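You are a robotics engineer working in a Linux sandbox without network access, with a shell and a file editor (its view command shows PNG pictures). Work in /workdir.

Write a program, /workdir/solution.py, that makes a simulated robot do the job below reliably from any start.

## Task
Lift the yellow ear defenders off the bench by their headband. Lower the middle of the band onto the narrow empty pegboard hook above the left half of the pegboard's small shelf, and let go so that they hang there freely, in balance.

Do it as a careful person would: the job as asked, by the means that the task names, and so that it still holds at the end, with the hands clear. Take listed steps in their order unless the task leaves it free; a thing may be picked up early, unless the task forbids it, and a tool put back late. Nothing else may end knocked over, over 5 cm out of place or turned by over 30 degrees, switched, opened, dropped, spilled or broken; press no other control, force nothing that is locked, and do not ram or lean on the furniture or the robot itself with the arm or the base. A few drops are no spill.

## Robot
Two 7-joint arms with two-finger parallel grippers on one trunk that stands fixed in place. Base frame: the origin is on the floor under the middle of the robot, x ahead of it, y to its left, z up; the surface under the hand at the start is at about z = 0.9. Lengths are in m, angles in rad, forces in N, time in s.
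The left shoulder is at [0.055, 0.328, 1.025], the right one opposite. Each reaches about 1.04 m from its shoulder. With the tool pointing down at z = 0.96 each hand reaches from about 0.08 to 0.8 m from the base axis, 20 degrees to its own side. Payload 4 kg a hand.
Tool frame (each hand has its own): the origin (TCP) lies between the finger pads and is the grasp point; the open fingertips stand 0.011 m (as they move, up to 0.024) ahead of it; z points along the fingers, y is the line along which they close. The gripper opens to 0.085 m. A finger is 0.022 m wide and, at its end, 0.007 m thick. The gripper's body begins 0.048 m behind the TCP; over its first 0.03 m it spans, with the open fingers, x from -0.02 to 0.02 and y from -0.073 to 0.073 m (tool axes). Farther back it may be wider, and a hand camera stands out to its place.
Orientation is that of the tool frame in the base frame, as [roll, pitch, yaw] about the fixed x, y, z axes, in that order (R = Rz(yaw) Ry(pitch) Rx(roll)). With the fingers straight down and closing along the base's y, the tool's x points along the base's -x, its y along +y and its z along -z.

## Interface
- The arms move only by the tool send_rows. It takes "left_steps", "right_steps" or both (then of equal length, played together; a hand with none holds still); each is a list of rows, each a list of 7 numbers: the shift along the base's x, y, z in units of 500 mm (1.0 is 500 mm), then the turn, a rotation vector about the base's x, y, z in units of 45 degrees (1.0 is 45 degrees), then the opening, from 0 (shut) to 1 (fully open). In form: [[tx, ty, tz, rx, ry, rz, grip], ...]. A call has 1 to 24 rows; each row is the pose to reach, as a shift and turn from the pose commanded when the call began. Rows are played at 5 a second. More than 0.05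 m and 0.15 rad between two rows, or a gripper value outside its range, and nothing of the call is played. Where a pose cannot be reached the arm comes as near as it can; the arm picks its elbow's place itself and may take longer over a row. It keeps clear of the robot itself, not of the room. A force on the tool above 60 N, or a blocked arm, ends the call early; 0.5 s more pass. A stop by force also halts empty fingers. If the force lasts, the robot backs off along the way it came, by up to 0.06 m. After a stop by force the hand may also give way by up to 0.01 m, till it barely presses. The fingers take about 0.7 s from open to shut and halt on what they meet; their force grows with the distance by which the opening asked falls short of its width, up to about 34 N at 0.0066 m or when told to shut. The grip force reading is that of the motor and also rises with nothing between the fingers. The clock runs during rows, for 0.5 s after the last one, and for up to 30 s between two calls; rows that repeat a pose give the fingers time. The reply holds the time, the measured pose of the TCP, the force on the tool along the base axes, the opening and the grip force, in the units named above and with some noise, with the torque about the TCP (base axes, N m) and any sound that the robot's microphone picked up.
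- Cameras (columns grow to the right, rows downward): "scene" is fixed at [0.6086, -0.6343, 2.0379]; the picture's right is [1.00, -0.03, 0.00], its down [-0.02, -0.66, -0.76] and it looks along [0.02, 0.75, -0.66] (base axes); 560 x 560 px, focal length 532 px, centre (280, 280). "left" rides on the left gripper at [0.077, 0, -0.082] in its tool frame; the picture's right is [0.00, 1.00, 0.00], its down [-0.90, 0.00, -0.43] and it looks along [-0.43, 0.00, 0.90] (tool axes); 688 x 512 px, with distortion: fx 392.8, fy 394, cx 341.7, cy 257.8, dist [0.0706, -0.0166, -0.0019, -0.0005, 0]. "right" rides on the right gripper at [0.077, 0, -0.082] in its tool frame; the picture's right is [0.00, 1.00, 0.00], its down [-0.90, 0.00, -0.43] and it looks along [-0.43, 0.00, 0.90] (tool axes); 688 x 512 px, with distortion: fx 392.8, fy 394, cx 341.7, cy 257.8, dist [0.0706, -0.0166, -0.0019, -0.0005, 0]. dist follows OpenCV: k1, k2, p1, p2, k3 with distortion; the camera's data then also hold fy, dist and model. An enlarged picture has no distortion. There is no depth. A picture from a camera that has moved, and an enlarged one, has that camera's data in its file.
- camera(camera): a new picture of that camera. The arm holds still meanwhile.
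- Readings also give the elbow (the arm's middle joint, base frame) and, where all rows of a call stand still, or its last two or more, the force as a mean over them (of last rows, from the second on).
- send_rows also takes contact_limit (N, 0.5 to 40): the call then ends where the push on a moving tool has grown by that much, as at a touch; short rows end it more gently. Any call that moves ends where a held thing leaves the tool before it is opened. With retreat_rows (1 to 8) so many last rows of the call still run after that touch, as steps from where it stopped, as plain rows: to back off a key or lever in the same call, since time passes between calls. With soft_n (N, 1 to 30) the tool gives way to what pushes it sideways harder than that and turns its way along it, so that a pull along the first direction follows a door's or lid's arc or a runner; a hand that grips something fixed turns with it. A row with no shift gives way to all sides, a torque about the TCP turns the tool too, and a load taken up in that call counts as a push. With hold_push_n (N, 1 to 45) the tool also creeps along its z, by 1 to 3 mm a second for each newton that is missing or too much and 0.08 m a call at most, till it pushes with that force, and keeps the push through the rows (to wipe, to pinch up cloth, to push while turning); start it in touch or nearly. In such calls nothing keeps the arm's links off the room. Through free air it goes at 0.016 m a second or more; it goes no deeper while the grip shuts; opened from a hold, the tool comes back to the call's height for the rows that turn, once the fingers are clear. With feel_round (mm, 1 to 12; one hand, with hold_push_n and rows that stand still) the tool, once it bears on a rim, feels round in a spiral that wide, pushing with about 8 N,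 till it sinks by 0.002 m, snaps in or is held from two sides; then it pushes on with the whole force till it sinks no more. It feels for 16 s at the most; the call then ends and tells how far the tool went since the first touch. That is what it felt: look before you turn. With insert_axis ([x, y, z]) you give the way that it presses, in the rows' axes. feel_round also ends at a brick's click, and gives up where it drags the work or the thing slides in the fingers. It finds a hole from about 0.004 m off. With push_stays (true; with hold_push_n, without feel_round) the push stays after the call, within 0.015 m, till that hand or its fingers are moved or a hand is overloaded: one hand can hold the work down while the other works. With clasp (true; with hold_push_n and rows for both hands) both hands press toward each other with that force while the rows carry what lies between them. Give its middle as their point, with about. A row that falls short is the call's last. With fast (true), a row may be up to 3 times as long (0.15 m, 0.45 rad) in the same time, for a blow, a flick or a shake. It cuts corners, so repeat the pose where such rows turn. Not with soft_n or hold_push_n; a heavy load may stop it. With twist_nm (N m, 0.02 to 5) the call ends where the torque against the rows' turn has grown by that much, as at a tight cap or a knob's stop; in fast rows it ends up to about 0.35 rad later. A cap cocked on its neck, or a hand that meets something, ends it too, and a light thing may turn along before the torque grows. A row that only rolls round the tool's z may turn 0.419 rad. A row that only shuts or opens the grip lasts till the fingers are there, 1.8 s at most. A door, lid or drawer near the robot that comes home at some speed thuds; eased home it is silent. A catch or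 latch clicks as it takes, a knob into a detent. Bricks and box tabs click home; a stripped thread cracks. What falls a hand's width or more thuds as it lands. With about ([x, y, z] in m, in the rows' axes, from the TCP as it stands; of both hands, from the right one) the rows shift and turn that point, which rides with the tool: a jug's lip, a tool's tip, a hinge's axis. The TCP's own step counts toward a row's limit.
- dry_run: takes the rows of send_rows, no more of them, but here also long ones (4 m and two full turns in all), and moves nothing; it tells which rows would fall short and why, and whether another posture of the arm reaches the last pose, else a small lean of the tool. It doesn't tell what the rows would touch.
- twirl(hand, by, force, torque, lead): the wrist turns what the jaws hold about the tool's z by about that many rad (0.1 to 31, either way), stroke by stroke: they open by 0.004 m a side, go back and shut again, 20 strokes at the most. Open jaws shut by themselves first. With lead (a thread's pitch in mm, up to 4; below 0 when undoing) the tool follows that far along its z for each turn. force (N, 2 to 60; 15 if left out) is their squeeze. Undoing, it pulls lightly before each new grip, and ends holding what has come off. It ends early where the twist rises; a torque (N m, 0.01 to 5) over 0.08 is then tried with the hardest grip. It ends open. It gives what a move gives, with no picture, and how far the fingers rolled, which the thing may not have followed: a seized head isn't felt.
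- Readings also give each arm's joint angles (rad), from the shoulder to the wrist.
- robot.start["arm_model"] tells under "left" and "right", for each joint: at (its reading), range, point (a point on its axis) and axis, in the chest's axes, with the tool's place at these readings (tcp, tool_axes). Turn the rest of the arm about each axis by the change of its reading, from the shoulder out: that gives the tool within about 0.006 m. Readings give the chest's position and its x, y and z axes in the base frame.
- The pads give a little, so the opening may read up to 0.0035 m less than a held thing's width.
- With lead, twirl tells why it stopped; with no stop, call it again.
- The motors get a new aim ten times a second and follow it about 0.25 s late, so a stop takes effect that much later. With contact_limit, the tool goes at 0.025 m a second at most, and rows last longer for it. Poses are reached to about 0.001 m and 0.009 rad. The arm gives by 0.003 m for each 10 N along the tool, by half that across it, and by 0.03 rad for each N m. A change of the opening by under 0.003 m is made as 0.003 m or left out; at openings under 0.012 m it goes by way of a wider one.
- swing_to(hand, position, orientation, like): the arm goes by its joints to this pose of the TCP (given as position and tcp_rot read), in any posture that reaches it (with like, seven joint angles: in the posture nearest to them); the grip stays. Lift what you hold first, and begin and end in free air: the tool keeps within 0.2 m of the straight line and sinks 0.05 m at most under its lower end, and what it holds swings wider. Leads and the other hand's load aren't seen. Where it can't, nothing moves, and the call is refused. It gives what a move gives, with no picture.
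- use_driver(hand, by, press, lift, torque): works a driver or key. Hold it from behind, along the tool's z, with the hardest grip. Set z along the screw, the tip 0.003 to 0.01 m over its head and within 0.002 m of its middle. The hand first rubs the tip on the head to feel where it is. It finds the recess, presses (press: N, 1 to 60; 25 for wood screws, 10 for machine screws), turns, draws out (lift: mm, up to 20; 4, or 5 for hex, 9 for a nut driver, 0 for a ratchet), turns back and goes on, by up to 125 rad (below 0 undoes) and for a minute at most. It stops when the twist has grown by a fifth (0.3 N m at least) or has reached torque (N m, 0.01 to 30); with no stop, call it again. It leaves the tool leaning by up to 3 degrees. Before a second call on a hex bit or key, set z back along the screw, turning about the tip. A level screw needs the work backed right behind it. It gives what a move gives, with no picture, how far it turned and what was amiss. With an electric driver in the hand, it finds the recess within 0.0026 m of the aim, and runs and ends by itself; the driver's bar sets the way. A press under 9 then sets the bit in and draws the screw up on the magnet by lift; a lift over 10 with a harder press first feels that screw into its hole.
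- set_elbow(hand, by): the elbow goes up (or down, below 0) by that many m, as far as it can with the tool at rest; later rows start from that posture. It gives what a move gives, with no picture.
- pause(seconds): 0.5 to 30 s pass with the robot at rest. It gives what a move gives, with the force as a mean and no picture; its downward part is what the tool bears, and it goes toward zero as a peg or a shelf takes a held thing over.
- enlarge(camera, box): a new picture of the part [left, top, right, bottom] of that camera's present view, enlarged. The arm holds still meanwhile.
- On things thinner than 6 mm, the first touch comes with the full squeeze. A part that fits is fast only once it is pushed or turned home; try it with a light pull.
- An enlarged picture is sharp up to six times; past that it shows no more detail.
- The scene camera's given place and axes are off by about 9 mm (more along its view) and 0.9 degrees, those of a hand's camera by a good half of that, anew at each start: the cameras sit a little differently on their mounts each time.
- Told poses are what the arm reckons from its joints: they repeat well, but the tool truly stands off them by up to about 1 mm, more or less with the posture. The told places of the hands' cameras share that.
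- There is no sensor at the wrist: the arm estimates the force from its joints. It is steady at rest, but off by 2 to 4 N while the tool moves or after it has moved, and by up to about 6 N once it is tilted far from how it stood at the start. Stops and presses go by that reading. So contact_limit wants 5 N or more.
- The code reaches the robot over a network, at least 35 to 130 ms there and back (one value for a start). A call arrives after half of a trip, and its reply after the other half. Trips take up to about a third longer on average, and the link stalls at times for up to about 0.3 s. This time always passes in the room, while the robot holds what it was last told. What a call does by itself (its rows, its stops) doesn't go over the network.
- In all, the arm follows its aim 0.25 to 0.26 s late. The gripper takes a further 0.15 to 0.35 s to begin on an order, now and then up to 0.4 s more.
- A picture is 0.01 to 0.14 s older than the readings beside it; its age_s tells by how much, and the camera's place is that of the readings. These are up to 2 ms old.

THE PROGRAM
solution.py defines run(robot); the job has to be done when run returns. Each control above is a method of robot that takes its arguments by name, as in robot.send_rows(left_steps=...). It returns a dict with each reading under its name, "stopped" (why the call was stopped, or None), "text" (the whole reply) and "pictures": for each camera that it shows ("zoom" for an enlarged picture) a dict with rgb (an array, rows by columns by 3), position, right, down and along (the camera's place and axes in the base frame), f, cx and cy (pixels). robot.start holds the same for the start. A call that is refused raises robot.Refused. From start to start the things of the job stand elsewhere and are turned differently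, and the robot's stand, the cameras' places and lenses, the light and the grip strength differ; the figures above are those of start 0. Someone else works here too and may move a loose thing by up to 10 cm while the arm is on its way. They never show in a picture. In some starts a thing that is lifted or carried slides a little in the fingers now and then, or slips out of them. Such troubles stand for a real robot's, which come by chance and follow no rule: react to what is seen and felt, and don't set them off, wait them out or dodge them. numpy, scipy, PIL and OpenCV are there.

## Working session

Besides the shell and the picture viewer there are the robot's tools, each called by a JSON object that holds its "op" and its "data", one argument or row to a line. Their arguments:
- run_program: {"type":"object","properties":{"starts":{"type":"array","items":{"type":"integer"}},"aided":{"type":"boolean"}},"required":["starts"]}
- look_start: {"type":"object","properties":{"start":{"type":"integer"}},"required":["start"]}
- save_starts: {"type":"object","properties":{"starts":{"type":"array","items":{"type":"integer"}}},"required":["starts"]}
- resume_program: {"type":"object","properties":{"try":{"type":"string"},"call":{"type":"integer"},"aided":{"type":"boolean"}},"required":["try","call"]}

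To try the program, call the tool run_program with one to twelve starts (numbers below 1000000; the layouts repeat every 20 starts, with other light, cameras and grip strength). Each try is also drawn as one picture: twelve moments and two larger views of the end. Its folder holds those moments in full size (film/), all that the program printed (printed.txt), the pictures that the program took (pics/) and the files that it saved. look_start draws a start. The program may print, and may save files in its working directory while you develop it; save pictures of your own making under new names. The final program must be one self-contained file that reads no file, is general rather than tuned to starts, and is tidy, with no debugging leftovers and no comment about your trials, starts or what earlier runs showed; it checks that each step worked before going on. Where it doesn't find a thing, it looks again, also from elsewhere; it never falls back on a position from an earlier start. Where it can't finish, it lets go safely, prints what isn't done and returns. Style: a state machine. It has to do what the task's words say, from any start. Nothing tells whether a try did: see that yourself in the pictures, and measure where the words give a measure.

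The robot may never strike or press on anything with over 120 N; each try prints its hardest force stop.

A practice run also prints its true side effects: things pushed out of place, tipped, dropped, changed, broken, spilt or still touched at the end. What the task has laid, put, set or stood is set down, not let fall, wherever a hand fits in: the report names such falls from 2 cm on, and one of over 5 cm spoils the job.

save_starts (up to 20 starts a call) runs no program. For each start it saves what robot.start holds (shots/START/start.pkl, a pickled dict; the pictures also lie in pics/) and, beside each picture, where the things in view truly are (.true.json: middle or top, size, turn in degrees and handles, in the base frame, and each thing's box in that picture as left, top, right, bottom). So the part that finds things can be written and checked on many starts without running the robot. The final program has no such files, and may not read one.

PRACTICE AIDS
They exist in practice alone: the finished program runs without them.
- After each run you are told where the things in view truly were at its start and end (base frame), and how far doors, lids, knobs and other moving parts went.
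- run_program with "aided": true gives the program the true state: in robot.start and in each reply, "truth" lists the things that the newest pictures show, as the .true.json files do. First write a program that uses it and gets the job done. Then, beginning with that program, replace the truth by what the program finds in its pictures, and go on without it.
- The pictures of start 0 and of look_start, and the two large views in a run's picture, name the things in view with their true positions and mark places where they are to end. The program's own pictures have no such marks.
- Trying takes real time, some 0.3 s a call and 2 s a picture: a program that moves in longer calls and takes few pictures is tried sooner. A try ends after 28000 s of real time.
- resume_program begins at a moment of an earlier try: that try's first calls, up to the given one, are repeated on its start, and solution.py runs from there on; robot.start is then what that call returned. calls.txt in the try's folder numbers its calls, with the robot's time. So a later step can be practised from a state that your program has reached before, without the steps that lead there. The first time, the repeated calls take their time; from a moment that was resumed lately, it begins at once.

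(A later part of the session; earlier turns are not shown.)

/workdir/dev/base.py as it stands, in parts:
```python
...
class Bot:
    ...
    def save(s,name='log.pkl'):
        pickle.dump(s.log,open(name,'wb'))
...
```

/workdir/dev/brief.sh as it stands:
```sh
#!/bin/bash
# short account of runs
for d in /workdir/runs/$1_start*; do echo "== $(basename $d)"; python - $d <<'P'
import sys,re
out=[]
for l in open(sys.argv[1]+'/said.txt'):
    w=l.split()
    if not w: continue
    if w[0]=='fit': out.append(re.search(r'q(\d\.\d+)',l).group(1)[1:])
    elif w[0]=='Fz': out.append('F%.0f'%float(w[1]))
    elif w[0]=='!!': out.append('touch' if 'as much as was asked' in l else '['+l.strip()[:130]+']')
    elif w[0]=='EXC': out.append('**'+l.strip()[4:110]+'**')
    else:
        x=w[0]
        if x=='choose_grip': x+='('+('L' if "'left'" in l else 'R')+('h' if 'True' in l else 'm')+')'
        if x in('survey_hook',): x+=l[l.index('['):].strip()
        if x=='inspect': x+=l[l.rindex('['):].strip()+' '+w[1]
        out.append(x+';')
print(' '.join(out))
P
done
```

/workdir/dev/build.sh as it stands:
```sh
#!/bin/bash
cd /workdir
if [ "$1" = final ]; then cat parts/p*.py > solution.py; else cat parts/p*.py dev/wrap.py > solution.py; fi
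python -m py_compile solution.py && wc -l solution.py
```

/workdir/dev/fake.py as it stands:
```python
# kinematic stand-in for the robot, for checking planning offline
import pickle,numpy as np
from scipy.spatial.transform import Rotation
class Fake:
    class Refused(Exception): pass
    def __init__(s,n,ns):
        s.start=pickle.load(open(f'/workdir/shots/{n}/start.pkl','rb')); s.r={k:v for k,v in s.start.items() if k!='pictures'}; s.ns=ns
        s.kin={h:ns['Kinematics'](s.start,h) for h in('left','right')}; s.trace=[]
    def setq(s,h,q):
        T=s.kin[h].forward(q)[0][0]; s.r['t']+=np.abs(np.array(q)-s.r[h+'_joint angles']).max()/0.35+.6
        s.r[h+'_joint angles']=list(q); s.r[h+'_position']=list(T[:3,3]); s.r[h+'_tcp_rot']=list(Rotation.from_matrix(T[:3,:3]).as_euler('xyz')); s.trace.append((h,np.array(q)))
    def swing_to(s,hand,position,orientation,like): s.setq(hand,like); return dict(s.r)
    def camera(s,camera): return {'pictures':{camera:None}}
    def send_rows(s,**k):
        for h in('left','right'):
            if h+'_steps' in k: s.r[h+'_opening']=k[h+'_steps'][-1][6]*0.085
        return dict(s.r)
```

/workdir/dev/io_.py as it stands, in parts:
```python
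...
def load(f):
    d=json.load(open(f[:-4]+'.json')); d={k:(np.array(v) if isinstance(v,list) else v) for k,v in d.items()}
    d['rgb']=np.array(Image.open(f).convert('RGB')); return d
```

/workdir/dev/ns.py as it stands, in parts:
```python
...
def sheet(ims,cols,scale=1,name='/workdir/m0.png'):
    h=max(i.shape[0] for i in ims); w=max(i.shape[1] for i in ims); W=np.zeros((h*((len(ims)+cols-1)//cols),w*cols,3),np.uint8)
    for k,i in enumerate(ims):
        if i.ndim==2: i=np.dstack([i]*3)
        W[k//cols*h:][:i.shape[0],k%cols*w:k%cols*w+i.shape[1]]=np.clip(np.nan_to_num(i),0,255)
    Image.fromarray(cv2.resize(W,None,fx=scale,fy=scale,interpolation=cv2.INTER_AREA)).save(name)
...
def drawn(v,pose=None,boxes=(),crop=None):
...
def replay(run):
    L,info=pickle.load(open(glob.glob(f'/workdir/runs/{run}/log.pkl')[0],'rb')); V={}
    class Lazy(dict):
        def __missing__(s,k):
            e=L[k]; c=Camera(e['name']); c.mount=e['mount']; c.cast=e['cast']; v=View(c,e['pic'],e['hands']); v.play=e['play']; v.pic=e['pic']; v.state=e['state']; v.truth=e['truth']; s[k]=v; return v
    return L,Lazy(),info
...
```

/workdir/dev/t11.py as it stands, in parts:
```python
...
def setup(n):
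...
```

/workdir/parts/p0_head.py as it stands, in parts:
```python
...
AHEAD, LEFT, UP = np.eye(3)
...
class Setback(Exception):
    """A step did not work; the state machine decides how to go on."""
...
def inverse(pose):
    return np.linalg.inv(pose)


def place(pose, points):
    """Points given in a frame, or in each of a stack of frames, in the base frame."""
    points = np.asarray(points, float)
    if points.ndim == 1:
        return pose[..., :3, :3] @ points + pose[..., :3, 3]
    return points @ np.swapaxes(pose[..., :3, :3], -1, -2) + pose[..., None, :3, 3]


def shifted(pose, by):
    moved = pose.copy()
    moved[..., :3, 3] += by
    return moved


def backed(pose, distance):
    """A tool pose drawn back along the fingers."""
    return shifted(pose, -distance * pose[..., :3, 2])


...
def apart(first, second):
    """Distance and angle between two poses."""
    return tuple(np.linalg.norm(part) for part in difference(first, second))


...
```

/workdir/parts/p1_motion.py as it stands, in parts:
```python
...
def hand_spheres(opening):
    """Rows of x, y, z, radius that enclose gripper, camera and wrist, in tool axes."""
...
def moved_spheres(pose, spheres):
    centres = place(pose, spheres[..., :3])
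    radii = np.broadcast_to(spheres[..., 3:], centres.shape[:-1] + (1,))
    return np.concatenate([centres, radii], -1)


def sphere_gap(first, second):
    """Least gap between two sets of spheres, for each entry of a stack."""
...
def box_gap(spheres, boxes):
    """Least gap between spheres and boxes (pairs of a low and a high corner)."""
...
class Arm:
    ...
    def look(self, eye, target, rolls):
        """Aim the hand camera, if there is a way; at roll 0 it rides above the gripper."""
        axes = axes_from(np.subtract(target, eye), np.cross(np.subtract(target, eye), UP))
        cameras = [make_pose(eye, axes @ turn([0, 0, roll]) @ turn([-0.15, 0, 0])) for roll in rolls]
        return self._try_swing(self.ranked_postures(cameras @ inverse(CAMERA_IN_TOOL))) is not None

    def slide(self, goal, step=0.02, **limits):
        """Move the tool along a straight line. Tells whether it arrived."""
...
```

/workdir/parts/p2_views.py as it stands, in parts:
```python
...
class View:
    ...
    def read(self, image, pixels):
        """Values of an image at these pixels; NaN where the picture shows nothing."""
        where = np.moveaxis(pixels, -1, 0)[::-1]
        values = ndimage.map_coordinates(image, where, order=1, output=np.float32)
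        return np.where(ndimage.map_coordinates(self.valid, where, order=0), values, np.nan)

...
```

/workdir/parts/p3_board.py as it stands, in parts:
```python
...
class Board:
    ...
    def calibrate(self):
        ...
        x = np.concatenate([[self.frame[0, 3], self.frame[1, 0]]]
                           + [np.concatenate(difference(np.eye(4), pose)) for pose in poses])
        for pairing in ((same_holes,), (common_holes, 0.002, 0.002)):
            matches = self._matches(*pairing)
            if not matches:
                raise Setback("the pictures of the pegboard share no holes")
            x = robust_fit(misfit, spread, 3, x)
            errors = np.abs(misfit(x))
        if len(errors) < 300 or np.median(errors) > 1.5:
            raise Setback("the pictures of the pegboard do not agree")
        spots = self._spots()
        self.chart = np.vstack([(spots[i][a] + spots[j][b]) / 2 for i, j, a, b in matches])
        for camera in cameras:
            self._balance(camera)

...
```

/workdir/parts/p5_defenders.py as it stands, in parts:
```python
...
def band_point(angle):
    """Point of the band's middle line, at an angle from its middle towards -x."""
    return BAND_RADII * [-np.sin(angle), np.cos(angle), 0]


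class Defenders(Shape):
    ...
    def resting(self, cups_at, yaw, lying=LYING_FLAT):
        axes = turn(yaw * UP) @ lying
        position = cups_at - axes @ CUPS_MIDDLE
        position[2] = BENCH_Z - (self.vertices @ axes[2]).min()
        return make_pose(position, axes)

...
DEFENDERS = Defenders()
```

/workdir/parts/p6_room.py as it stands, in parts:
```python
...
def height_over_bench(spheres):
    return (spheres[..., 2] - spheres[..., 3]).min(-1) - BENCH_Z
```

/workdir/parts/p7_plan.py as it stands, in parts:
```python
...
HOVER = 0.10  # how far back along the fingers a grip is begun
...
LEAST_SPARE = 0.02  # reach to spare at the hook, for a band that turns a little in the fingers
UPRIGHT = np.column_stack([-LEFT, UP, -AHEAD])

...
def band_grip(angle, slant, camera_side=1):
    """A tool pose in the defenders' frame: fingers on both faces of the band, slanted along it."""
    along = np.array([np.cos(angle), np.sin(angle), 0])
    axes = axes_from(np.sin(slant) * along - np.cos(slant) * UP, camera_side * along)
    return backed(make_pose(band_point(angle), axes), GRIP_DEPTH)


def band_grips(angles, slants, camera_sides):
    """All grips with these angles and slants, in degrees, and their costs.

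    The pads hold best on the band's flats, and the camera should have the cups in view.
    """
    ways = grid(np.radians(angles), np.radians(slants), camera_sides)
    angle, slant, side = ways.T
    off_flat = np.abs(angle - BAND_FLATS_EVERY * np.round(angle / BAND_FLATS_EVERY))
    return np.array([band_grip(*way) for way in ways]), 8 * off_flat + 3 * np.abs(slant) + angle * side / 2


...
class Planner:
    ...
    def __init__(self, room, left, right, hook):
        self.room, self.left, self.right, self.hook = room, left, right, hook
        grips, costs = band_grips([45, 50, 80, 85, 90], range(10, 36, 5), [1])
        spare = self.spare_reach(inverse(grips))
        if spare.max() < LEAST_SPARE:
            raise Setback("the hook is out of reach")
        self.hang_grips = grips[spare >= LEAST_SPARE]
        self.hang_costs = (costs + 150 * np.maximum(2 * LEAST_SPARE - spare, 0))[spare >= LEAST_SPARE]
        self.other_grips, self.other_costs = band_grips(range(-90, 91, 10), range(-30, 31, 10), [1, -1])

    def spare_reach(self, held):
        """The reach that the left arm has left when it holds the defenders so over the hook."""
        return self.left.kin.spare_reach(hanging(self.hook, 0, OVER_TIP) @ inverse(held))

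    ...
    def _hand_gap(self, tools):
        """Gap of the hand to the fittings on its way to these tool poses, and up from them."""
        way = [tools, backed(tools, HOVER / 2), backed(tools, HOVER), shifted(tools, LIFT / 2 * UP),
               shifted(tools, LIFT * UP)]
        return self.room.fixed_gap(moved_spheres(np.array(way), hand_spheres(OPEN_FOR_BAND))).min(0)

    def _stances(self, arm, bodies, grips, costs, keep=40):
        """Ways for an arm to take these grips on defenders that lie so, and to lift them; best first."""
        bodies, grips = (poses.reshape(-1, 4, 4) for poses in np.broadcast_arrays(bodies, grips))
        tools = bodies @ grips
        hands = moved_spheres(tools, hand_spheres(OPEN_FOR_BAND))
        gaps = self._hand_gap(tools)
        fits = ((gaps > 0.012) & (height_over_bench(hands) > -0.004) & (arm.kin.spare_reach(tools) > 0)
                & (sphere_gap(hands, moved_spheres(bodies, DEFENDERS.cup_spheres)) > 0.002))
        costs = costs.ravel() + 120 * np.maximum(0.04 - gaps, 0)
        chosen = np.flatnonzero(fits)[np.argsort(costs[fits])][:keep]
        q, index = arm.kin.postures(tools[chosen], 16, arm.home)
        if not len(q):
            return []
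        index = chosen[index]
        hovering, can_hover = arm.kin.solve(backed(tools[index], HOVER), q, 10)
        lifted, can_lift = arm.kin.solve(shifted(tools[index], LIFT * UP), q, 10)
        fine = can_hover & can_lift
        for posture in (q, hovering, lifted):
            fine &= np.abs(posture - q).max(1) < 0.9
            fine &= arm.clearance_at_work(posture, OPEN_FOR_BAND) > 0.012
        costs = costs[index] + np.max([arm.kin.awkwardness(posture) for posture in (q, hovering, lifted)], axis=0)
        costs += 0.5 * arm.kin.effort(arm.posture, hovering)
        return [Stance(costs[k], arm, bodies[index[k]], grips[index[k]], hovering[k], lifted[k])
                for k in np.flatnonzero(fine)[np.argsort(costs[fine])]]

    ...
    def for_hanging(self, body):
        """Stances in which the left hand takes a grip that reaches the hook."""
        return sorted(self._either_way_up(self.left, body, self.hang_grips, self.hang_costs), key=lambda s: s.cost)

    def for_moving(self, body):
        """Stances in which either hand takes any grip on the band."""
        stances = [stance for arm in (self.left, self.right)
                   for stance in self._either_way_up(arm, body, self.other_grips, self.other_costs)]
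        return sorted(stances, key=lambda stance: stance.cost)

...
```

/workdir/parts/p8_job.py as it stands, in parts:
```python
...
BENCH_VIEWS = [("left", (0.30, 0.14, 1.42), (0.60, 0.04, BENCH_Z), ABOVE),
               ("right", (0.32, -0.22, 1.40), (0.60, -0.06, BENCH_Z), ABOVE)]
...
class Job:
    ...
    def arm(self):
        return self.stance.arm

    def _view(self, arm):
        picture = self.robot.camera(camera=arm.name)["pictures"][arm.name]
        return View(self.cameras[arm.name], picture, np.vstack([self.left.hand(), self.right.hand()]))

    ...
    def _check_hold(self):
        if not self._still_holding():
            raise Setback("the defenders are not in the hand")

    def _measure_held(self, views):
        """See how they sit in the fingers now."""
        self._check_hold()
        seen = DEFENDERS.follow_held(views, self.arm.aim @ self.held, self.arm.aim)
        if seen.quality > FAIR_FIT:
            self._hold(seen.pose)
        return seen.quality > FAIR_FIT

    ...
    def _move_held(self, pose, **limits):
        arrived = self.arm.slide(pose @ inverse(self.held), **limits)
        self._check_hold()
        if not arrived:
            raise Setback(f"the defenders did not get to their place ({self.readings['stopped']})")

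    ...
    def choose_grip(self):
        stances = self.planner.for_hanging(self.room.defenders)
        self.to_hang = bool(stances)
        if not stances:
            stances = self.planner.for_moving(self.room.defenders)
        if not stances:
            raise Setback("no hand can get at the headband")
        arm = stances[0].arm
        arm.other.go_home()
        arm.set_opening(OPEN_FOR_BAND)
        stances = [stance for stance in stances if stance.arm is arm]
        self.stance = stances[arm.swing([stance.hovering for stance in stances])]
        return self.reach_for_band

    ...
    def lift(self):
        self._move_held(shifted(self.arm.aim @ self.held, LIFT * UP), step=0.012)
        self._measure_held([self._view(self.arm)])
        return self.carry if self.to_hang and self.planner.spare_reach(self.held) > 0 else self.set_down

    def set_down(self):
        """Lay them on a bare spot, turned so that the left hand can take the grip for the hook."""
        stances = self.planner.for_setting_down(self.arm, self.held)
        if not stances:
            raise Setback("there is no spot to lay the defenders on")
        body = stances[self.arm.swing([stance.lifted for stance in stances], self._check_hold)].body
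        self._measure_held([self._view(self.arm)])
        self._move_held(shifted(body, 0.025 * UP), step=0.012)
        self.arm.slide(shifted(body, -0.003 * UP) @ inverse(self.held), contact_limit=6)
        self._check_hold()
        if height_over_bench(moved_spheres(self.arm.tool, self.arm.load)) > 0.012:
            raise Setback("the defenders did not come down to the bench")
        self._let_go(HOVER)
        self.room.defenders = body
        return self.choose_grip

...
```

```bash
cd /workdir; python - <<'E'
def rep(p,a,b):
    s=open(p).read(); assert s.count(a)==1,(p,a,s.count(a)); open(p,'w').write(s.replace(a,b))
rep('parts/p3_board.py',"if len(errors) < 300 or np.median(errors) > 1.5:","if len(errors) < 300 or np.median(errors) > 1.5 or np.std(x / spread) > 2:")
E
cd dev; cat > t17.py <<'E'
from t11 import *
from multiprocessing import Pool
def one(seed):
    rng=np.random.default_rng(seed); n=(0,6)[seed%7==0]; f,J,tr=setup(n); dy=.05*(n==6)
    for name,eye,at,rolls in BENCH_VIEWS: J.arms[name].look(eye,at,rolls)
    out=[]
    while len(out)<25:
        yaw=rng.uniform(-np.pi,np.pi); c=np.array([rng.uniform(.5,.68),rng.uniform(-.07,.0)+dy,0]); a=rng.uniform(0,6.28); c+=rng.uniform(.03,.1)*np.array([np.cos(a),np.sin(a),0])
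        body=DEFENDERS.resting(c,yaw); body[:2,3]+=(c-place(body,DEFENDERS.middle))[:2]
        P=place(body,DEFENDERS.vertices); sp=np.column_stack([P,np.zeros(len(P))])
        if box_gap(sp,J.room.fittings)<0.003 or P[:,0].max()>0.79: continue
        h=J.planner.for_hanging(body); m=h or J.planner.for_moving(body); s=m[0] if m else None
        out.append((*c[:2],np.degrees(yaw),2 if h else 1 if m else 0,J.planner._hand_gap(s.body@s.grip) if s else 0,dy,*place(body,band_point(0))[:2]))
    return out
if __name__=='__main__':
    with Pool(4) as p: R=np.array(sum(p.map(one,range(16)),[]))
    print(np.bincount(R[:,3].astype(int)),np.percentile(R[R[:,3]>0,4],[1,5,20,50])); print(R[R[:,3]==0].round(2)); np.save('/tmp/R.npy',R)
E
nproc; time OMP_NUM_THREADS=1 python t17.py
```

```text
2
[  8 124 268] [0.0154 0.0221 0.0371 0.0507]
[[   0.69   -0.06 -110.95    0.      0.      0.      0.77   -0.1 ]
 [   0.66   -0.01  -39.65    0.      0.      0.      0.72    0.06]
 [   0.69    0.02  -63.02    0.      0.      0.      0.77    0.06]
 [   0.71   -0.06 -149.1     0.      0.      0.      0.75   -0.14]
 [   0.69   -0.05 -121.7     0.      0.      0.      0.77   -0.1 ]
 [   0.7     0.03  -44.26    0.      0.      0.      0.76    0.1 ]
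 [   0.69    0.03  -57.57    0.      0.      0.      0.76    0.08]
 [   0.7    -0.05 -138.97    0.      0.      0.      0.76   -0.12]]
real	1m5.349s
user	2m4.579s
sys	0m2.854s
```

```bash
cd /workdir/dev; cat > t18.py <<'E'
from t11 import *
R=np.load('/tmp/R.npy'); f,J,tr=setup(0)
for r in R[R[:,3]==0]:
  c=np.array([*r[:2],0]); body=DEFENDERS.resting(c,np.radians(r[2])); body[:2,3]+=(c-place(body,DEFENDERS.middle))[:2]
  rows=[]
  for phi in range(-100,101,10):
   for b in range(-45,46,5):
    for side in (1,-1):
        tool=body@band_grip(np.radians(phi),np.radians(b),side); H=moved_spheres(tool,hand_spheres(.036))
        g=J.planner._hand_gap(tool); cg=sphere_gap(H,moved_spheres(body,DEFENDERS.cup_spheres))
        sp=[float(min(a.kin.spare_reach(tool),a.kin.spare_reach(backed(tool,.1)))) for a in(J.left,J.right)]
        if cg>-0.003 and max(sp)>-0.02: rows.append((g,phi,b,side,cg,*sp))
  rows.sort(reverse=True); print(r.round(2))
  for x in [x for x in rows if max(x[5:])>0][:3]+rows[:1]: print('  ',np.round(x,3))
E
python t18.py
```

```text
[   0.69   -0.06 -110.95    0.      0.      0.      0.77   -0.1 ]
   [  0.022 100.     25.     -1.      0.002  -0.005   0.009]
   [  0.021 100.     30.     -1.     -0.002   0.029   0.037]
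   [  0.018 100.     30.      1.     -0.002   0.029   0.037]
   [  0.022 100.     25.     -1.      0.002  -0.005   0.009]
[  0.66  -0.01 -39.65   0.     0.     0.     0.72   0.06]
   [   0.026 -100.     -30.       1.      -0.002   -0.029    0.068]
   [   0.026 -100.     -30.      -1.      -0.002   -0.029    0.068]
   [   0.022 -100.     -25.       1.       0.002   -0.04     0.034]
   [   0.026 -100.     -30.       1.      -0.002   -0.029    0.068]
[  0.69   0.02 -63.02   0.     0.     0.     0.77   0.06]
   [  0.019 100.     30.      1.     -0.002   0.028   0.048]
   [  0.019 100.     30.     -1.     -0.002   0.028   0.048]
   [  0.017 100.     25.     -1.      0.002   0.012   0.012]
   [  0.019 100.     30.      1.     -0.002   0.028   0.048]
[   0.71   -0.06 -149.1     0.      0.      0.      0.75   -0.14]
   [   0.03  -100.     -30.       1.      -0.002    0.01    -0.014]
   [   0.03  -100.     -30.      -1.      -0.002    0.01    -0.014]
   [  0.019 -90.    -30.      1.     -0.001   0.022   0.021]
   [   0.03  -100.     -25.       1.       0.002   -0.019   -0.014]
[   0.69   -0.05 -121.7     0.      0.      0.      0.77   -0.1 ]
   [   0.013 -100.     -30.       1.      -0.002    0.03     0.039]
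   [   0.013 -100.     -30.      -1.      -0.002    0.03     0.039]
   [   0.009 -100.     -25.       1.       0.002   -0.006    0.024]
   [   0.013 -100.     -30.       1.      -0.002    0.03     0.039]
[  0.7    0.03 -44.26   0.     0.     0.     0.76   0.1 ]
   [  0.012 100.     25.     -1.      0.002  -0.004   0.007]
   [  0.011 100.     30.     -1.     -0.002   0.003   0.039]
   [ 0.002 90.    30.    -1.    -0.001  0.035  0.044]
   [  0.012 100.     25.     -1.      0.002  -0.004   0.007]
[  0.69   0.03 -57.57   0.     0.     0.     0.76   0.08]
   [   0.014 -100.     -25.       1.       0.002   -0.018    0.008]
   [   0.013 -100.     -30.       1.      -0.002    0.004    0.044]
   [   0.013 -100.     -30.      -1.      -0.002    0.004    0.044]
   [   0.014 -100.     -25.       1.       0.002   -0.018    0.008]
[   0.7    -0.05 -138.97    0.      0.      0.      0.76   -0.12]
   [   0.03  -100.     -30.       1.      -0.002    0.026    0.008]
   [   0.03  -100.     -30.      -1.      -0.002    0.026    0.008]
   [   0.026 -100.     -25.       1.       0.002   -0.007    0.002]
   [   0.03  -100.     -30.       1.      -0.002    0.026    0.008]
```

```bash
cd /workdir; python - <<'E'
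def rep(p,a,b):
    s=open(p).read(); assert s.count(a)==1,(p,a,s.count(a)); open(p,'w').write(s.replace(a,b))
p='parts/p7_plan.py'
rep(p,"range(-90, 91, 10), range(-30, 31, 10)","range(-100, 101, 10), range(-30, 31, 5)")
rep(p,"    return np.array([band_grip(*way) for way in ways]), 8 * off_flat + 3 * np.abs(slant) + angle * side / 2","    costs = 8 * off_flat + 3 * np.abs(slant) + np.maximum(angle * side, 0) / 2\n    return np.array([band_grip(*way) for way in ways]), costs")
rep(p,'''        fits = ((gaps > 0.012) & (height_over_bench(hands) > -0.004) & (arm.kin.spare_reach(tools) > 0)
                & (sphere_gap(hands, moved_spheres(bodies, DEFENDERS.cup_spheres)) > 0.002))
        costs = costs.ravel() + 120 * np.maximum(0.04 - gaps, 0)
''','''        cup_gaps = sphere_gap(hands, moved_spheres(bodies, DEFENDERS.cup_spheres))
        spare = np.minimum(arm.kin.spare_reach(tools), arm.kin.spare_reach(backed(tools, HOVER)))
        fits = (gaps > LEAST_GAP) & (cup_gaps > -0.003) & (height_over_bench(hands) > -0.004) & (spare > 0)
        costs = costs.ravel() + 120 * np.maximum(0.04 - gaps, 0) + 400 * np.maximum(0.004 - cup_gaps, 0)
''')
rep(p,"OPEN_FOR_BAND) > 0.012","OPEN_FOR_BAND) > LEAST_GAP")
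rep(p,"UPRIGHT = np.c","LEAST_GAP = 0.009\nUPRIGHT = np.c")
p='parts/p8_job.py'
rep(p,'''        stances = self.planner.for_hanging(self.room.defenders)
        self.to_hang = bool(stances)
        if not stances:
            stances = self.planner.for_moving(self.room.defenders)
''','''        stances = self.planner.for_hanging(self.room.defenders)
        self.to_hang = bool(stances)
        stances = stances or self.planner.for_moving(self.room.defenders)
''')
rep(p,'''        self._measure_held([self._view(self.arm)])
        return self.carry if''','''        if not self._measure_held([self._view(self.arm)]):
            raise Setback("the lifted defenders cannot be made out in the hand")
        return self.carry if''')
rep(p,'''        self._move_held(shifted(body, 0.025 * UP), step=0.012)
        self.arm.slide(shifted(body, -0.003 * UP) @ inverse(self.held), contact_limit=6)
        self._check_hold()
        if height_over_bench(moved_spheres(self.arm.tool, self.arm.load)) > 0.012:
            raise Setback("the defenders did not come down to the bench")
''','''        self._move_held(shifted(body, 0.04 * UP), step=0.012)
        self.arm.slide(shifted(body, -0.003 * UP) @ inverse(self.held), contact_limit=6)
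        self._check_hold()
        if apart(self.arm.tool @ self.held, body)[0] > 0.012 and self.setbacks["set_down"] < 2:
            raise Setback("the defenders did not come down to the bench")
''')
E
cd dev; OMP_NUM_THREADS=1 python t17.py; python t11.py | cut -c1-130; cd ..; dev/build.sh
```

```text
[  0 123 277] [0.0095 0.0177 0.0352 0.0499]
[]
0 102.0 r(0, 0, -1) c-1.2 gap0.054 cpu1.3 t15 | put [ 0.52 -0.02] 180 cpu1.4 t6 | l(90, 25, 1) c2.7 gap0.053 cpu1.0 t22 | carry cp
1 80.0 r(0, 0, -1) c-0.7 gap0.049 cpu0.9 t15 | put [ 0.56 -0.  ] 90 cpu1.6 t2 | l(90, 15, 1) c5.1 gap0.076 cpu0.5 t28 | carry cpu0
2 -139.0 l(90, 25, 1) c5.9 gap0.031 cpu0.1 t19 | carry cpu0.4 t9 [ 0.5  0.2 -0.1  1.4 -0.9 -0.7  1. ] | [True]
3 55.0 l(0, 0, 1) c-1.1 gap0.043 cpu0.9 t15 | put [ 0.52 -0.04] 150 cpu1.9 t16 | l(90, 25, 1) c2.9 gap0.039 cpu0.1 t4 | carry cpu0
4 -135.0 l(90, 25, 1) c4.6 gap0.036 cpu0.1 t19 | carry cpu0.5 t9 [ 0.6  0.2  0.   1.4 -0.9 -0.7  1. ] | [True]
5 -13.0 l(85, 30, 1) c8.4 gap0.014 cpu0.1 t17 | carry cpu0.6 t8 [ 0.7  0.2  0.2  1.4  2.5  0.7 -2.3] | [True]
6 179.0 l(90, 25, 1) c4.8 gap0.047 cpu0.1 t21 | carry cpu0.4 t9 [ 0.4  0.1 -0.1  1.4 -0.8 -0.6  0.9] | [True]
7 4.0 l(85, 20, 1) c1.9 gap0.073 cpu0.2 t16 | carry cpu0.4 t7 [ 0.7  0.2  0.2  1.3  2.   0.5 -1.9] | [True]
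8 -49.0 r(-90, -25, -1) c2.0 gap0.064 cpu0.8 t16 | put [ 0.5 -0. ] -30 cpu1.8 t2 | l(90, 15, 1) c0.9 gap0.046 cpu0.2 t17 | carry c
9 -99.0 l(90, 25, 1) c1.8 gap0.061 cpu0.1 t16 | carry cpu0.4 t7 [ 0.7  0.2  0.2  1.4  2.3  0.7 -2.2] | [True]
10 106.0 r(0, 0, -1) c-1.2 gap0.068 cpu0.9 t15 | put [ 0.52 -0.02] 180 cpu1.4 t6 | l(90, 25, 1) c2.7 gap0.053 cpu1.0 t22 | carry c
11 -84.0 l(90, 20, 1) c1.1 gap0.050 cpu0.2 t15 | carry cpu0.4 t7 [ 0.6  0.2  0.   1.3  2.   0.6 -1.9] | [True]
12 172.0 r(-90, 0, 1) c0.3 gap0.044 cpu1.1 t19 | put [ 0.54 -0.04] -150 cpu1.4 t2 | l(90, 25, 1) c2.5 gap0.057 cpu0.9 t27 | carry 
13 85.0 r(0, 0, -1) c-1.0 gap0.077 cpu0.9 t16 | put [ 0.52 -0.02] 180 cpu1.4 t7 | l(90, 25, 1) c2.7 gap0.053 cpu1.0 t22 | carry cp
14 176.0 l(90, 30, 1) c6.1 gap0.044 cpu0.6 t22 | carry cpu0.8 t9 [ 1.   0.2  0.6  1.4 -0.7 -0.7  0.7] | [True]
15 79.0 l(90, 15, 1) c2.8 gap0.056 cpu0.2 t25 | carry cpu0.6 t15 [ 0.6  0.1  0.2  1.3  1.8  0.5 -1.7] | [True]
16 118.0 r(0, 0, -1) c-1.2 gap0.058 cpu1.4 t15 | put [ 0.52 -0.02] 180 cpu2.4 t5 | l(90, 25, 1) c2.7 gap0.053 cpu1.6 t22 | carry c
17 -116.0 l(90, 20, 1) c1.3 gap0.049 cpu0.2 t16 | carry cpu0.7 t7 [ 0.6  0.2  0.   1.3  2.   0.6 -1.9] | [True]
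18 -86.0 l(90, 25, 1) c1.6 gap0.048 cpu0.2 t16 | carry cpu0.5 t7 [ 0.7  0.2  0.2  1.4  2.3  0.7 -2.2] | [True]
19 33.0 l(45, 30, 1) c4.2 gap0.059 cpu0.2 t16 | carry cpu0.6 t8 [ 0.8  0.1  0.6  1.3  0.7 -0.2  0.1] | [True]
1640 solution.py
```

{"op": "run_program", "data": {
  "starts": [21,22,25,28,34,35]
}}

```text
start 21: the program ran to its end; ended at 239 s after 125 calls; force stops 0; side effects: none; picture: runs/010_start21/film.png
truly, at the start (base frame, m): ear defenders middle [0.67, -0.054, 0.941], turned 80.0 degrees; bottom second west pegboard hook top [0.828, 0.064, 1.603], turned -90.0 degrees; copper rivet middle [0.351, 0.322, 0.908], turned 90.0 degrees; copper rivet middle [0.35, 0.361, 0.908], turned 90.0 degrees; parts tray middle [0.33, 0.32, 0.909], turned -90.0 degrees; copper rivet middle [0.351, 0.28, 0.908], turned 90.0 degrees; rope length middle [0.43, -0.32, 0.905]; copper rivet middle [0.309, 0.318, 0.908], turned 90.0 degrees; copper rivet middle [0.309, 0.361, 0.908], turned 90.0 degrees; copper rivet middle [0.308, 0.281, 0.908], turned 90.0 degrees; rope length middle [0.29, -0.32, 0.905]; rivet press ram middle [0.55, 0.16, 1.079], slid to -0.0 (shut 0.0, open 0.066); rope end sealer power switch middle [0.57, -0.212, 0.945], turned to -0.0 degrees (shut 0.0, open 90.0); salt-crusted hinge middle [0.37, 0.54, 0.914], turned -90.0 degrees; rivet press lever middle [0.605, 0.16, 1.263], turned to -0.0 degrees (shut 0.0, open 76.0); ultrasonic cleaner lid middle [0.639, 0.56, 1.062], turned to -0.0 degrees (shut 0.0, open 100.0)
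truly, at the end (base frame, m): ear defenders middle [0.819, 0.064, 1.517], turned -90.0 degrees; bottom second west pegboard hook top [0.828, 0.064, 1.603], turned -90.0 degrees; adjustable spanner middle [0.864, 0.139, 1.707], turned -175.0 degrees; rivet press lever middle [0.605, 0.16, 1.263], turned to -0.0 degrees (shut 0.0, open 76.0); cross screwdriver middle [0.831, -0.165, 1.51], turned -42.0 degrees; spanner middle [0.86, 0.319, 1.722], turned 168.0 degrees; ratchet middle [0.863, -0.241, 1.713], turned -180.0 degrees
truly, parts that move: rivet press ram slides from 0 (shut) to 66 (open) mm: -0 at the start, -0 to -0 on the way, -0 at the end; rope end sealer power switch turns from 0 (shut) to 90 (open) degrees: -0 at the start, -0 to -0 on the way, -0 at the end; rivet press lever turns from 0 (shut) to 76 (open) degrees: -0 at the start, -0 to -0 on the way, -0 at the end; ultrasonic cleaner lid turns from 0 (shut) to 100 (open) degrees: -0 at the start, -0 to -0 on the way, -0 at the end; ultrasonic cleaner start button slides from 0 (shut) to 4 (open) mm: -0 at the start, -0 to -0 on the way, -0 at the end
reach_for_band: the defenders are no longer where they lay
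Done: the defenders hang on the hook, 0.5 mm off the band's middle.

start 22: the program ran to its end; ended at 228 s after 124 calls; force stops 0; side effects: none; picture: runs/010_start22/film.png
truly, at the start (base frame, m): ear defenders middle [0.637, -0.034, 0.941], turned -139.0 degrees; bottom second west pegboard hook top [0.828, 0.064, 1.603], turned -90.0 degrees; copper rivet middle [0.351, 0.322, 0.908], turned 90.0 degrees; copper rivet middle [0.35, 0.361, 0.908], turned 90.0 degrees; parts tray middle [0.33, 0.32, 0.909], turned -90.0 degrees; copper rivet middle [0.351, 0.28, 0.908], turned 90.0 degrees; rope length middle [0.43, -0.32, 0.905]; copper rivet middle [0.309, 0.318, 0.908], turned 90.0 degrees; copper rivet middle [0.309, 0.361, 0.908], turned 90.0 degrees; copper rivet middle [0.308, 0.281, 0.908], turned 90.0 degrees; rope length middle [0.29, -0.32, 0.905]; rivet press ram middle [0.55, 0.16, 1.079], slid to -0.0 (shut 0.0, open 0.066); rope end sealer power switch middle [0.57, -0.212, 0.945], turned to -0.0 degrees (shut 0.0, open 90.0); salt-crusted hinge middle [0.37, 0.54, 0.914], turned -90.0 degrees; rivet press lever middle [0.605, 0.16, 1.263], turned to -0.0 degrees (shut 0.0, open 76.0); leather strap middle [0.328, 0.07, 0.902], turned -92.0 degrees
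truly, at the end (base frame, m): ear defenders middle [0.82, 0.064, 1.517], turned -89.0 degrees; bottom second west pegboard hook top [0.828, 0.064, 1.603], turned -90.0 degrees; adjustable spanner middle [0.864, 0.139, 1.707], turned -175.0 degrees; rivet press lever middle [0.605, 0.16, 1.263], turned to -0.0 degrees (shut 0.0, open 76.0); cross screwdriver middle [0.831, -0.165, 1.51], turned -42.0 degrees; spanner middle [0.86, 0.319, 1.722], turned 168.0 degrees; ratchet middle [0.863, -0.241, 1.713], turned -180.0 degrees
truly, parts that move: rivet press ram slides from 0 (shut) to 66 (open) mm: -0 at the start, -0 to -0 on the way, -0 at the end; rope end sealer power switch turns from 0 (shut) to 90 (open) degrees: -0 at the start, -0 to -0 on the way, -0 at the end; rivet press lever turns from 0 (shut) to 76 (open) degrees: -0 at the start, -0 to -0 on the way, -0 at the end; ultrasonic cleaner lid turns from 0 (shut) to 100 (open) degrees: -0 at the start, -0 to -0 on the way, -0 at the end; ultrasonic cleaner start button slides from 0 (shut) to 4 (open) mm: -0 at the start, -0 to -0 on the way, -0 at the end
set_down: the defenders did not come down to the bench
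set_down: the defenders did not come down to the bench
Done: the defenders hang on the hook, 0.0 mm off the band's middle.

start 25: the program ran to its end; ended at 180 s after 89 calls; force stops 0; side effects: none; picture: runs/010_start25/film.png
truly, at the start (base frame, m): ear defenders middle [0.666, -0.003, 0.941], turned -13.0 degrees; bottom second west pegboard hook top [0.828, 0.064, 1.603], turned -90.0 degrees; copper rivet middle [0.351, 0.322, 0.908], turned 90.0 degrees; copper rivet middle [0.35, 0.361, 0.908], turned 90.0 degrees; parts tray middle [0.33, 0.32, 0.909], turned -90.0 degrees; copper rivet middle [0.351, 0.28, 0.908], turned 90.0 degrees; rope length middle [0.43, -0.32, 0.905]; copper rivet middle [0.309, 0.318, 0.908], turned 90.0 degrees; copper rivet middle [0.309, 0.361, 0.908], turned 90.0 degrees; copper rivet middle [0.308, 0.281, 0.908], turned 90.0 degrees; rope length middle [0.29, -0.32, 0.905]; rivet press ram middle [0.55, 0.16, 1.079], slid to -0.0 (shut 0.0, open 0.066); rope end sealer power switch middle [0.57, -0.212, 0.945], turned to -0.0 degrees (shut 0.0, open 90.0); salt-crusted hinge middle [0.37, 0.54, 0.914], turned -90.0 degrees; leather strap middle [0.29, 0.127, 0.902], turned -92.0 degrees; rivet press lever middle [0.605, 0.16, 1.263], turned to -0.0 degrees (shut 0.0, open 76.0)
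truly, at the end (base frame, m): ear defenders middle [0.82, 0.064, 1.517], turned -90.0 degrees; bottom second west pegboard hook top [0.828, 0.064, 1.603], turned -90.0 degrees; adjustable spanner middle [0.864, 0.139, 1.707], turned -175.0 degrees; cross screwdriver middle [0.831, -0.165, 1.51], turned -42.0 degrees; spanner middle [0.86, 0.319, 1.722], turned 168.0 degrees; rivet press lever middle [0.605, 0.16, 1.263], turned to -0.0 degrees (shut 0.0, open 76.0); ratchet middle [0.863, -0.241, 1.713], turned -180.0 degrees
truly, parts that move: rivet press ram slides from 0 (shut) to 66 (open) mm: -0 at the start, -0 to -0 on the way, -0 at the end; rope end sealer power switch turns from 0 (shut) to 90 (open) degrees: -0 at the start, -0 to -0 on the way, -0 at the end; rivet press lever turns from 0 (shut) to 76 (open) degrees: -0 at the start, -0 to -0 on the way, -0 at the end; ultrasonic cleaner lid turns from 0 (shut) to 100 (open) degrees: -0 at the start, -0 to -0 on the way, -0 at the end
Done: the defenders hang on the hook, 0.6 mm off the band's middle.

start 28: the program ran to its end; ended at 194 s after 108 calls; force stops 0; side effects: none; picture: runs/010_start28/film.png
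truly, at the start (base frame, m): ear defenders middle [0.585, 0.043, 0.941], turned -49.0 degrees; rivet press ram middle [0.55, 0.21, 1.079], slid to -0.0 (shut 0.0, open 0.066); copper rivet middle [0.351, 0.33, 0.908], turned 90.0 degrees; copper rivet middle [0.351, 0.372, 0.908], turned 90.0 degrees; copper rivet middle [0.308, 0.331, 0.908], turned 90.0 degrees; parts tray middle [0.33, 0.37, 0.909], turned -90.0 degrees; copper rivet middle [0.309, 0.368, 0.908], turned 90.0 degrees; copper rivet middle [0.35, 0.411, 0.908], turned 90.0 degrees; rope length middle [0.43, -0.27, 0.905]; copper rivet middle [0.309, 0.411, 0.908], turned 90.0 degrees; rope length middle [0.29, -0.27, 0.905]; rivet press lever middle [0.605, 0.21, 1.263], turned to -0.0 degrees (shut 0.0, open 76.0); leather strap middle [0.361, 0.12, 0.902], turned -92.0 degrees; rope end sealer power switch middle [0.57, -0.162, 0.945], turned to -0.0 degrees (shut 0.0, open 90.0); ultrasonic cleaner start button middle [0.535, 0.55, 0.95], slid to -0.0 (shut 0.0, open 0.004); salt-crusted hinge middle [0.37, 0.59, 0.914], turned -90.0 degrees
truly, at the end (base frame, m): ear defenders middle [0.821, 0.115, 1.517], turned -90.0 degrees; bottom second west pegboard hook top [0.828, 0.114, 1.603], turned -90.0 degrees; adjustable spanner middle [0.864, 0.189, 1.707], turned -175.0 degrees; cross screwdriver middle [0.831, -0.115, 1.51], turned -42.0 degrees; rivet press lever middle [0.605, 0.21, 1.263], turned to -0.0 degrees (shut 0.0, open 76.0); spanner middle [0.86, 0.369, 1.722], turned 168.0 degrees; ratchet middle [0.863, -0.191, 1.713], turned -180.0 degrees
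truly, parts that move: rivet press ram slides from 0 (shut) to 66 (open) mm: -0 at the start, -0 to -0 on the way, -0 at the end; rivet press lever turns from 0 (shut) to 76 (open) degrees: -0 at the start, -0 to -0 on the way, -0 at the end; rope end sealer power switch turns from 0 (shut) to 90 (open) degrees: -0 at the start, -0 to -0 on the way, -0 at the end; ultrasonic cleaner start button slides from 0 (shut) to 4 (open) mm: -0 at the start, -0 to -0 on the way, -0 at the end; ultrasonic cleaner lid turns from 0 (shut) to 100 (open) degrees: -0 at the start, -0 to -0 on the way, -0 at the end
Done: the defenders hang on the hook, 0.3 mm off the band's middle.

start 34: the program ran to its end; ended at 164 s after 88 calls; force stops 0; side effects: none; picture: runs/010_start34/film.png
truly, at the start (base frame, m): ear defenders middle [0.58, -0.038, 0.941], turned 176.0 degrees; bottom second west pegboard hook top [0.828, 0.064, 1.603], turned -90.0 degrees; copper rivet middle [0.351, 0.322, 0.908], turned 90.0 degrees; copper rivet middle [0.35, 0.361, 0.908], turned 90.0 degrees; parts tray middle [0.33, 0.32, 0.909], turned -90.0 degrees; copper rivet middle [0.351, 0.28, 0.908], turned 90.0 degrees; rope length middle [0.43, -0.32, 0.905]; copper rivet middle [0.309, 0.318, 0.908], turned 90.0 degrees; copper rivet middle [0.309, 0.361, 0.908], turned 90.0 degrees; copper rivet middle [0.308, 0.281, 0.908], turned 90.0 degrees; rope length middle [0.29, -0.32, 0.905]; rivet press ram middle [0.55, 0.16, 1.079], slid to -0.0 (shut 0.0, open 0.066); rope end sealer power switch middle [0.57, -0.212, 0.945], turned to -0.0 degrees (shut 0.0, open 90.0); salt-crusted hinge middle [0.37, 0.54, 0.914], turned -90.0 degrees; rivet press lever middle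 [0.605, 0.16, 1.263], turned to -0.0 degrees (shut 0.0, open 76.0); leather strap middle [0.446, 0.07, 0.902], turned -92.0 degrees
truly, at the end (base frame, m): ear defenders middle [0.819, 0.064, 1.517], turned -90.0 degrees; bottom second west pegboard hook top [0.828, 0.064, 1.603], turned -90.0 degrees; adjustable spanner middle [0.864, 0.139, 1.707], turned -175.0 degrees; rivet press lever middle [0.605, 0.16, 1.263], turned to -0.0 degrees (shut 0.0, open 76.0); cross screwdriver middle [0.831, -0.165, 1.51], turned -42.0 degrees; spanner middle [0.86, 0.319, 1.722], turned 168.0 degrees; ratchet middle [0.863, -0.241, 1.713], turned -180.0 degrees; rivet press ram middle [0.55, 0.16, 1.079], slid to -0.0 (shut 0.0, open 0.066)
truly, parts that move: rivet press ram slides from 0 (shut) to 66 (open) mm: -0 at the start, -0 to -0 on the way, -0 at the end; rope end sealer power switch turns from 0 (shut) to 90 (open) degrees: -0 at the start, -0 to -0 on the way, -0 at the end; rivet press lever turns from 0 (shut) to 76 (open) degrees: -0 at the start, -0 to -0 on the way, -0 at the end; bench vice jaw slides from -20 (shut) to 31 (open) mm: -0 at the start, -0 to -0 on the way, -0 at the end
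Done: the defenders hang on the hook, 0.4 mm off the band's middle.

start 35: the program ran to its end; ended at 181 s after 99 calls; force stops 0; side effects: none; picture: runs/010_start35/film.png
truly, at the start (base frame, m): ear defenders middle [0.539, -0.003, 0.941], turned 79.0 degrees; bottom second west pegboard hook top [0.828, 0.114, 1.603], turned -90.0 degrees; rivet press ram middle [0.55, 0.21, 1.079], slid to -0.0 (shut 0.0, open 0.066); copper rivet middle [0.351, 0.33, 0.908], turned 90.0 degrees; copper rivet middle [0.351, 0.372, 0.908], turned 90.0 degrees; copper rivet middle [0.308, 0.331, 0.908], turned 90.0 degrees; parts tray middle [0.33, 0.37, 0.909], turned -90.0 degrees; copper rivet middle [0.309, 0.368, 0.908], turned 90.0 degrees; copper rivet middle [0.35, 0.411, 0.908], turned 90.0 degrees; rope length middle [0.43, -0.27, 0.905]; copper rivet middle [0.309, 0.411, 0.908], turned 90.0 degrees; rope length middle [0.29, -0.27, 0.905]; rivet press lever middle [0.605, 0.21, 1.263], turned to -0.0 degrees (shut 0.0, open 76.0); leather strap middle [0.394, 0.12, 0.902], turned -92.0 degrees; rope end sealer power switch middle [0.57, -0.162, 0.945], turned to -0.0 degrees (shut 0.0, open 90.0); ultrasonic cleaner start button middle [0.535, 0.55, 0.95], slid to -0.0 (shut 0.0, open 0.004)
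truly, at the end (base frame, m): ear defenders middle [0.819, 0.115, 1.517], turned -90.0 degrees; bottom second west pegboard hook top [0.828, 0.114, 1.603], turned -90.0 degrees; adjustable spanner middle [0.864, 0.189, 1.707], turned -175.0 degrees; cross screwdriver middle [0.831, -0.115, 1.51], turned -42.0 degrees; rivet press lever middle [0.605, 0.21, 1.263], turned to -0.0 degrees (shut 0.0, open 76.0); spanner middle [0.86, 0.369, 1.722], turned 168.0 degrees; ratchet middle [0.863, -0.191, 1.713], turned -180.0 degrees
truly, parts that move: rivet press ram slides from 0 (shut) to 66 (open) mm: -0 at the start, -0 to -0 on the way, -0 at the end; rivet press lever turns from 0 (shut) to 76 (open) degrees: -0 at the start, -0 to -0 on the way, -0 at the end; rope end sealer power switch turns from 0 (shut) to 90 (open) degrees: -0 at the start, -0 to -0 on the way, -0 at the end; ultrasonic cleaner start button slides from 0 (shut) to 4 (open) mm: -0 at the start, -0 to -0 on the way, -0 at the end; bench vice jaw slides from -20 (shut) to 31 (open) mm: -0 at the start, -0 to -0 on the way, -0 at the end; bench vice screw turns from 0 (shut) to 360 (open) degrees: -0 at the start, -0 to -0 on the way, -0 at the end
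Done: the defenders hang on the hook, 0.5 mm off the band's middle.
```

```bash
cd /workdir; dev/brief.sh 010
```

```text
== 010_start21
survey_board; survey_hook[0.8294 0.0645 1.6068]; .84 .78 survey_bench; choose_grip(Lm); .00 .13 **Setback('the defenders are no longer where they lay')** reach_for_band; recover; .85 .83 survey_bench; choose_grip(Rm); .84 .72 reach_for_band; .65 grasp; .93 lift; .96 set_down; choose_grip(Lh); .76 .76 reach_for_band; .51 grasp; .93 lift; carry; .90 line_up; .94 pass_tip; .78 F-5 F-6 F-6 F-6 F-5 F-3 .77 lower; release; .90 inspect[ 0.1 -0.5  0. ] t=238;
== 010_start22
survey_board; survey_hook[0.8273 0.0638 1.6065]; .86 .87 survey_bench; choose_grip(Rm); .78 .80 reach_for_band; .65 grasp; .00 .00 .74 .20 lift; .00 .00 .00 .40 touch **Setback('the defenders did not come down to the bench')** set_down; recover; .00 .00 .00 .36 touch **Setback('the defenders did not come down to the bench')** set_down; recover; .00 touch set_down; choose_grip(Lh); .07 .83 .83 reach_for_band; choose_grip(Lh); .78 .76 reach_for_band; .65 grasp; .95 lift; carry; .91 line_up; .90 pass_tip; .84 F1 F1 F-0 F0 F1 F4 .82 lower; release; .88 inspect[0.6 0.  0.4] t=228;
== 010_start25
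survey_board; survey_hook[0.8303 0.0645 1.606 ]; .55 .56 .56 .57 .31 .34 .20 .26 .12 .10 .11 .15 .55 .55 .55 .55 .58 .57 .12 .11 .13 .12 .16 .27 .30 .37 .29 .32 .23 .32 .11 .11 .15 .33 .08 .09 .54 survey_bench; choose_grip(Lh); .15 .74 .69 reach_for_band; choose_grip(Lh); .77 .72 reach_for_band; .67 grasp; .94 lift; carry; .94 line_up; .94 pass_tip; .91 F-1 F-2 F-2 F-2 F-1 F0 F2 .88 lower; release; .84 inspect[ 0.8 -0.6  0.2] t=180;
== 010_start28
survey_board; survey_hook[0.8292 0.1151 1.6056]; .84 .83 survey_bench; choose_grip(Rm); .82 .82 reach_for_band; .83 grasp; .79 lift; .85 touch set_down; choose_grip(Lh); .76 .73 reach_for_band; .55 grasp; .89 lift; carry; .86 line_up; .89 pass_tip; .77 F1 F1 F1 F1 F1 F4 .78 lower; release; .85 inspect[1.4 0.3 0.3] t=194;
== 010_start34
survey_board; survey_hook[0.8276 0.0635 1.6063]; .93 .91 survey_bench; choose_grip(Lh); .79 .82 reach_for_band; .68 grasp; .97 lift; carry; .91 line_up; .92 pass_tip; .83 F-2 F-2 F-2 F-0 F-0 F3 .81 lower; release; .91 inspect[-0.5  0.4  0.5] t=164;
== 010_start35
survey_board; survey_hook[0.8294 0.1151 1.6064]; .89 .85 survey_bench; choose_grip(Lh); .81 .78 reach_for_band; .52 grasp; .71 .69 .69 .68 lift; carry; .85 line_up; .90 pass_tip; .79 F-2 F-2 F-1 F-1 F-1 F2 .80 lower; release; .90 inspect[-0.2 -0.5  0.3] t=181;
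```

```bash
cd /workdir/dev; grep -n "fit\|lift\|grasp" ../runs/010_start22/said.txt | sed -n 3,16p | cut -c1-120; cat > t16.py <<'E'
from ns import *
ims=[]
L,V,info=replay('010_start22'); ks=[k for k,e in enumerate(L) if e['kind']=='view' and e['state'] in('grasp','lift','set_down')][:3]
for k in ks:
    F=[e for e in L if e['kind']=='fit' and k in e['views']]; ims.append(drawn(V[k],max(F,key=lambda e:e['q'])['pose']))
L,V,info=replay('010_start25'); ks=[k for k,e in enumerate(L) if e['kind']=='view' and e['state'] in('survey_bench','reach_for_band')][:3]
for k in ks:
    F=[e for e in L if e['kind']=='fit' and k in e['views']]; P=max(F,key=lambda e:e['q'])['pose']; ims.append(drawn(V[k],P)); print(place(P,DEFENDERS.middle))
sheet(ims,3,0.62)
E
python t16.py
```

```text
7:   fit [46] q0.78 [ 0.1 -0.2  0.2] [ 0.4  0.  -0.3]
8:   fit [46] q0.80 [ 0.4 -0.2  0. ] [0. 0. 0.]
10:   fit [51] q0.65 [-2.  -1.   2.5] [-0.3 -0.3 -2.6]
11:grasp t=101 cpu 0.3 ('right', False, 0.0108, [0.3, 0.8, -0.6, 1.1, -2.4, -1.3, -1.7])  
12:   fit [55] q0.00 [0. 0. 0.] [0. 0. 0.]
13:   fit [55] q1.00 [-1.7  4.7  1.7] [-0.5  0.8  0.9]
14:   fit [55] q0.74 [-0.2  1.6 -0.7] [ 0.1 -0.3  0.4]
15:   fit [55] q0.20 [10.7 -3.3 -2.5] [ 2.4 -0.5  3.9]
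16:lift t=104 cpu 0.9 ('right', False, 0.0108, [0.3, 0.8, -0.6, 0.8, -2.5, -1.6, -1.6])  
17:   fit [61] q0.00 [0. 0. 0.] [0. 0. 0.]
18:   fit [61] q0.00 [0. 0. 0.] [0. 0. 0.]
19:   fit [61] q0.00 [0. 0. 0.] [0. 0. 0.]
20:   fit [61] q0.40 [-1.7 -4.9  6.6] [ 6.6  3.1 -3.6]
25:   fit [71] q0.00 [0. 0. 0.] [0. 0. 0.]
[ 0.6634 -0.0024  0.9342]
[ 0.6634 -0.0024  0.9342]
[ 0.7307 -0.0193  0.9304]
```

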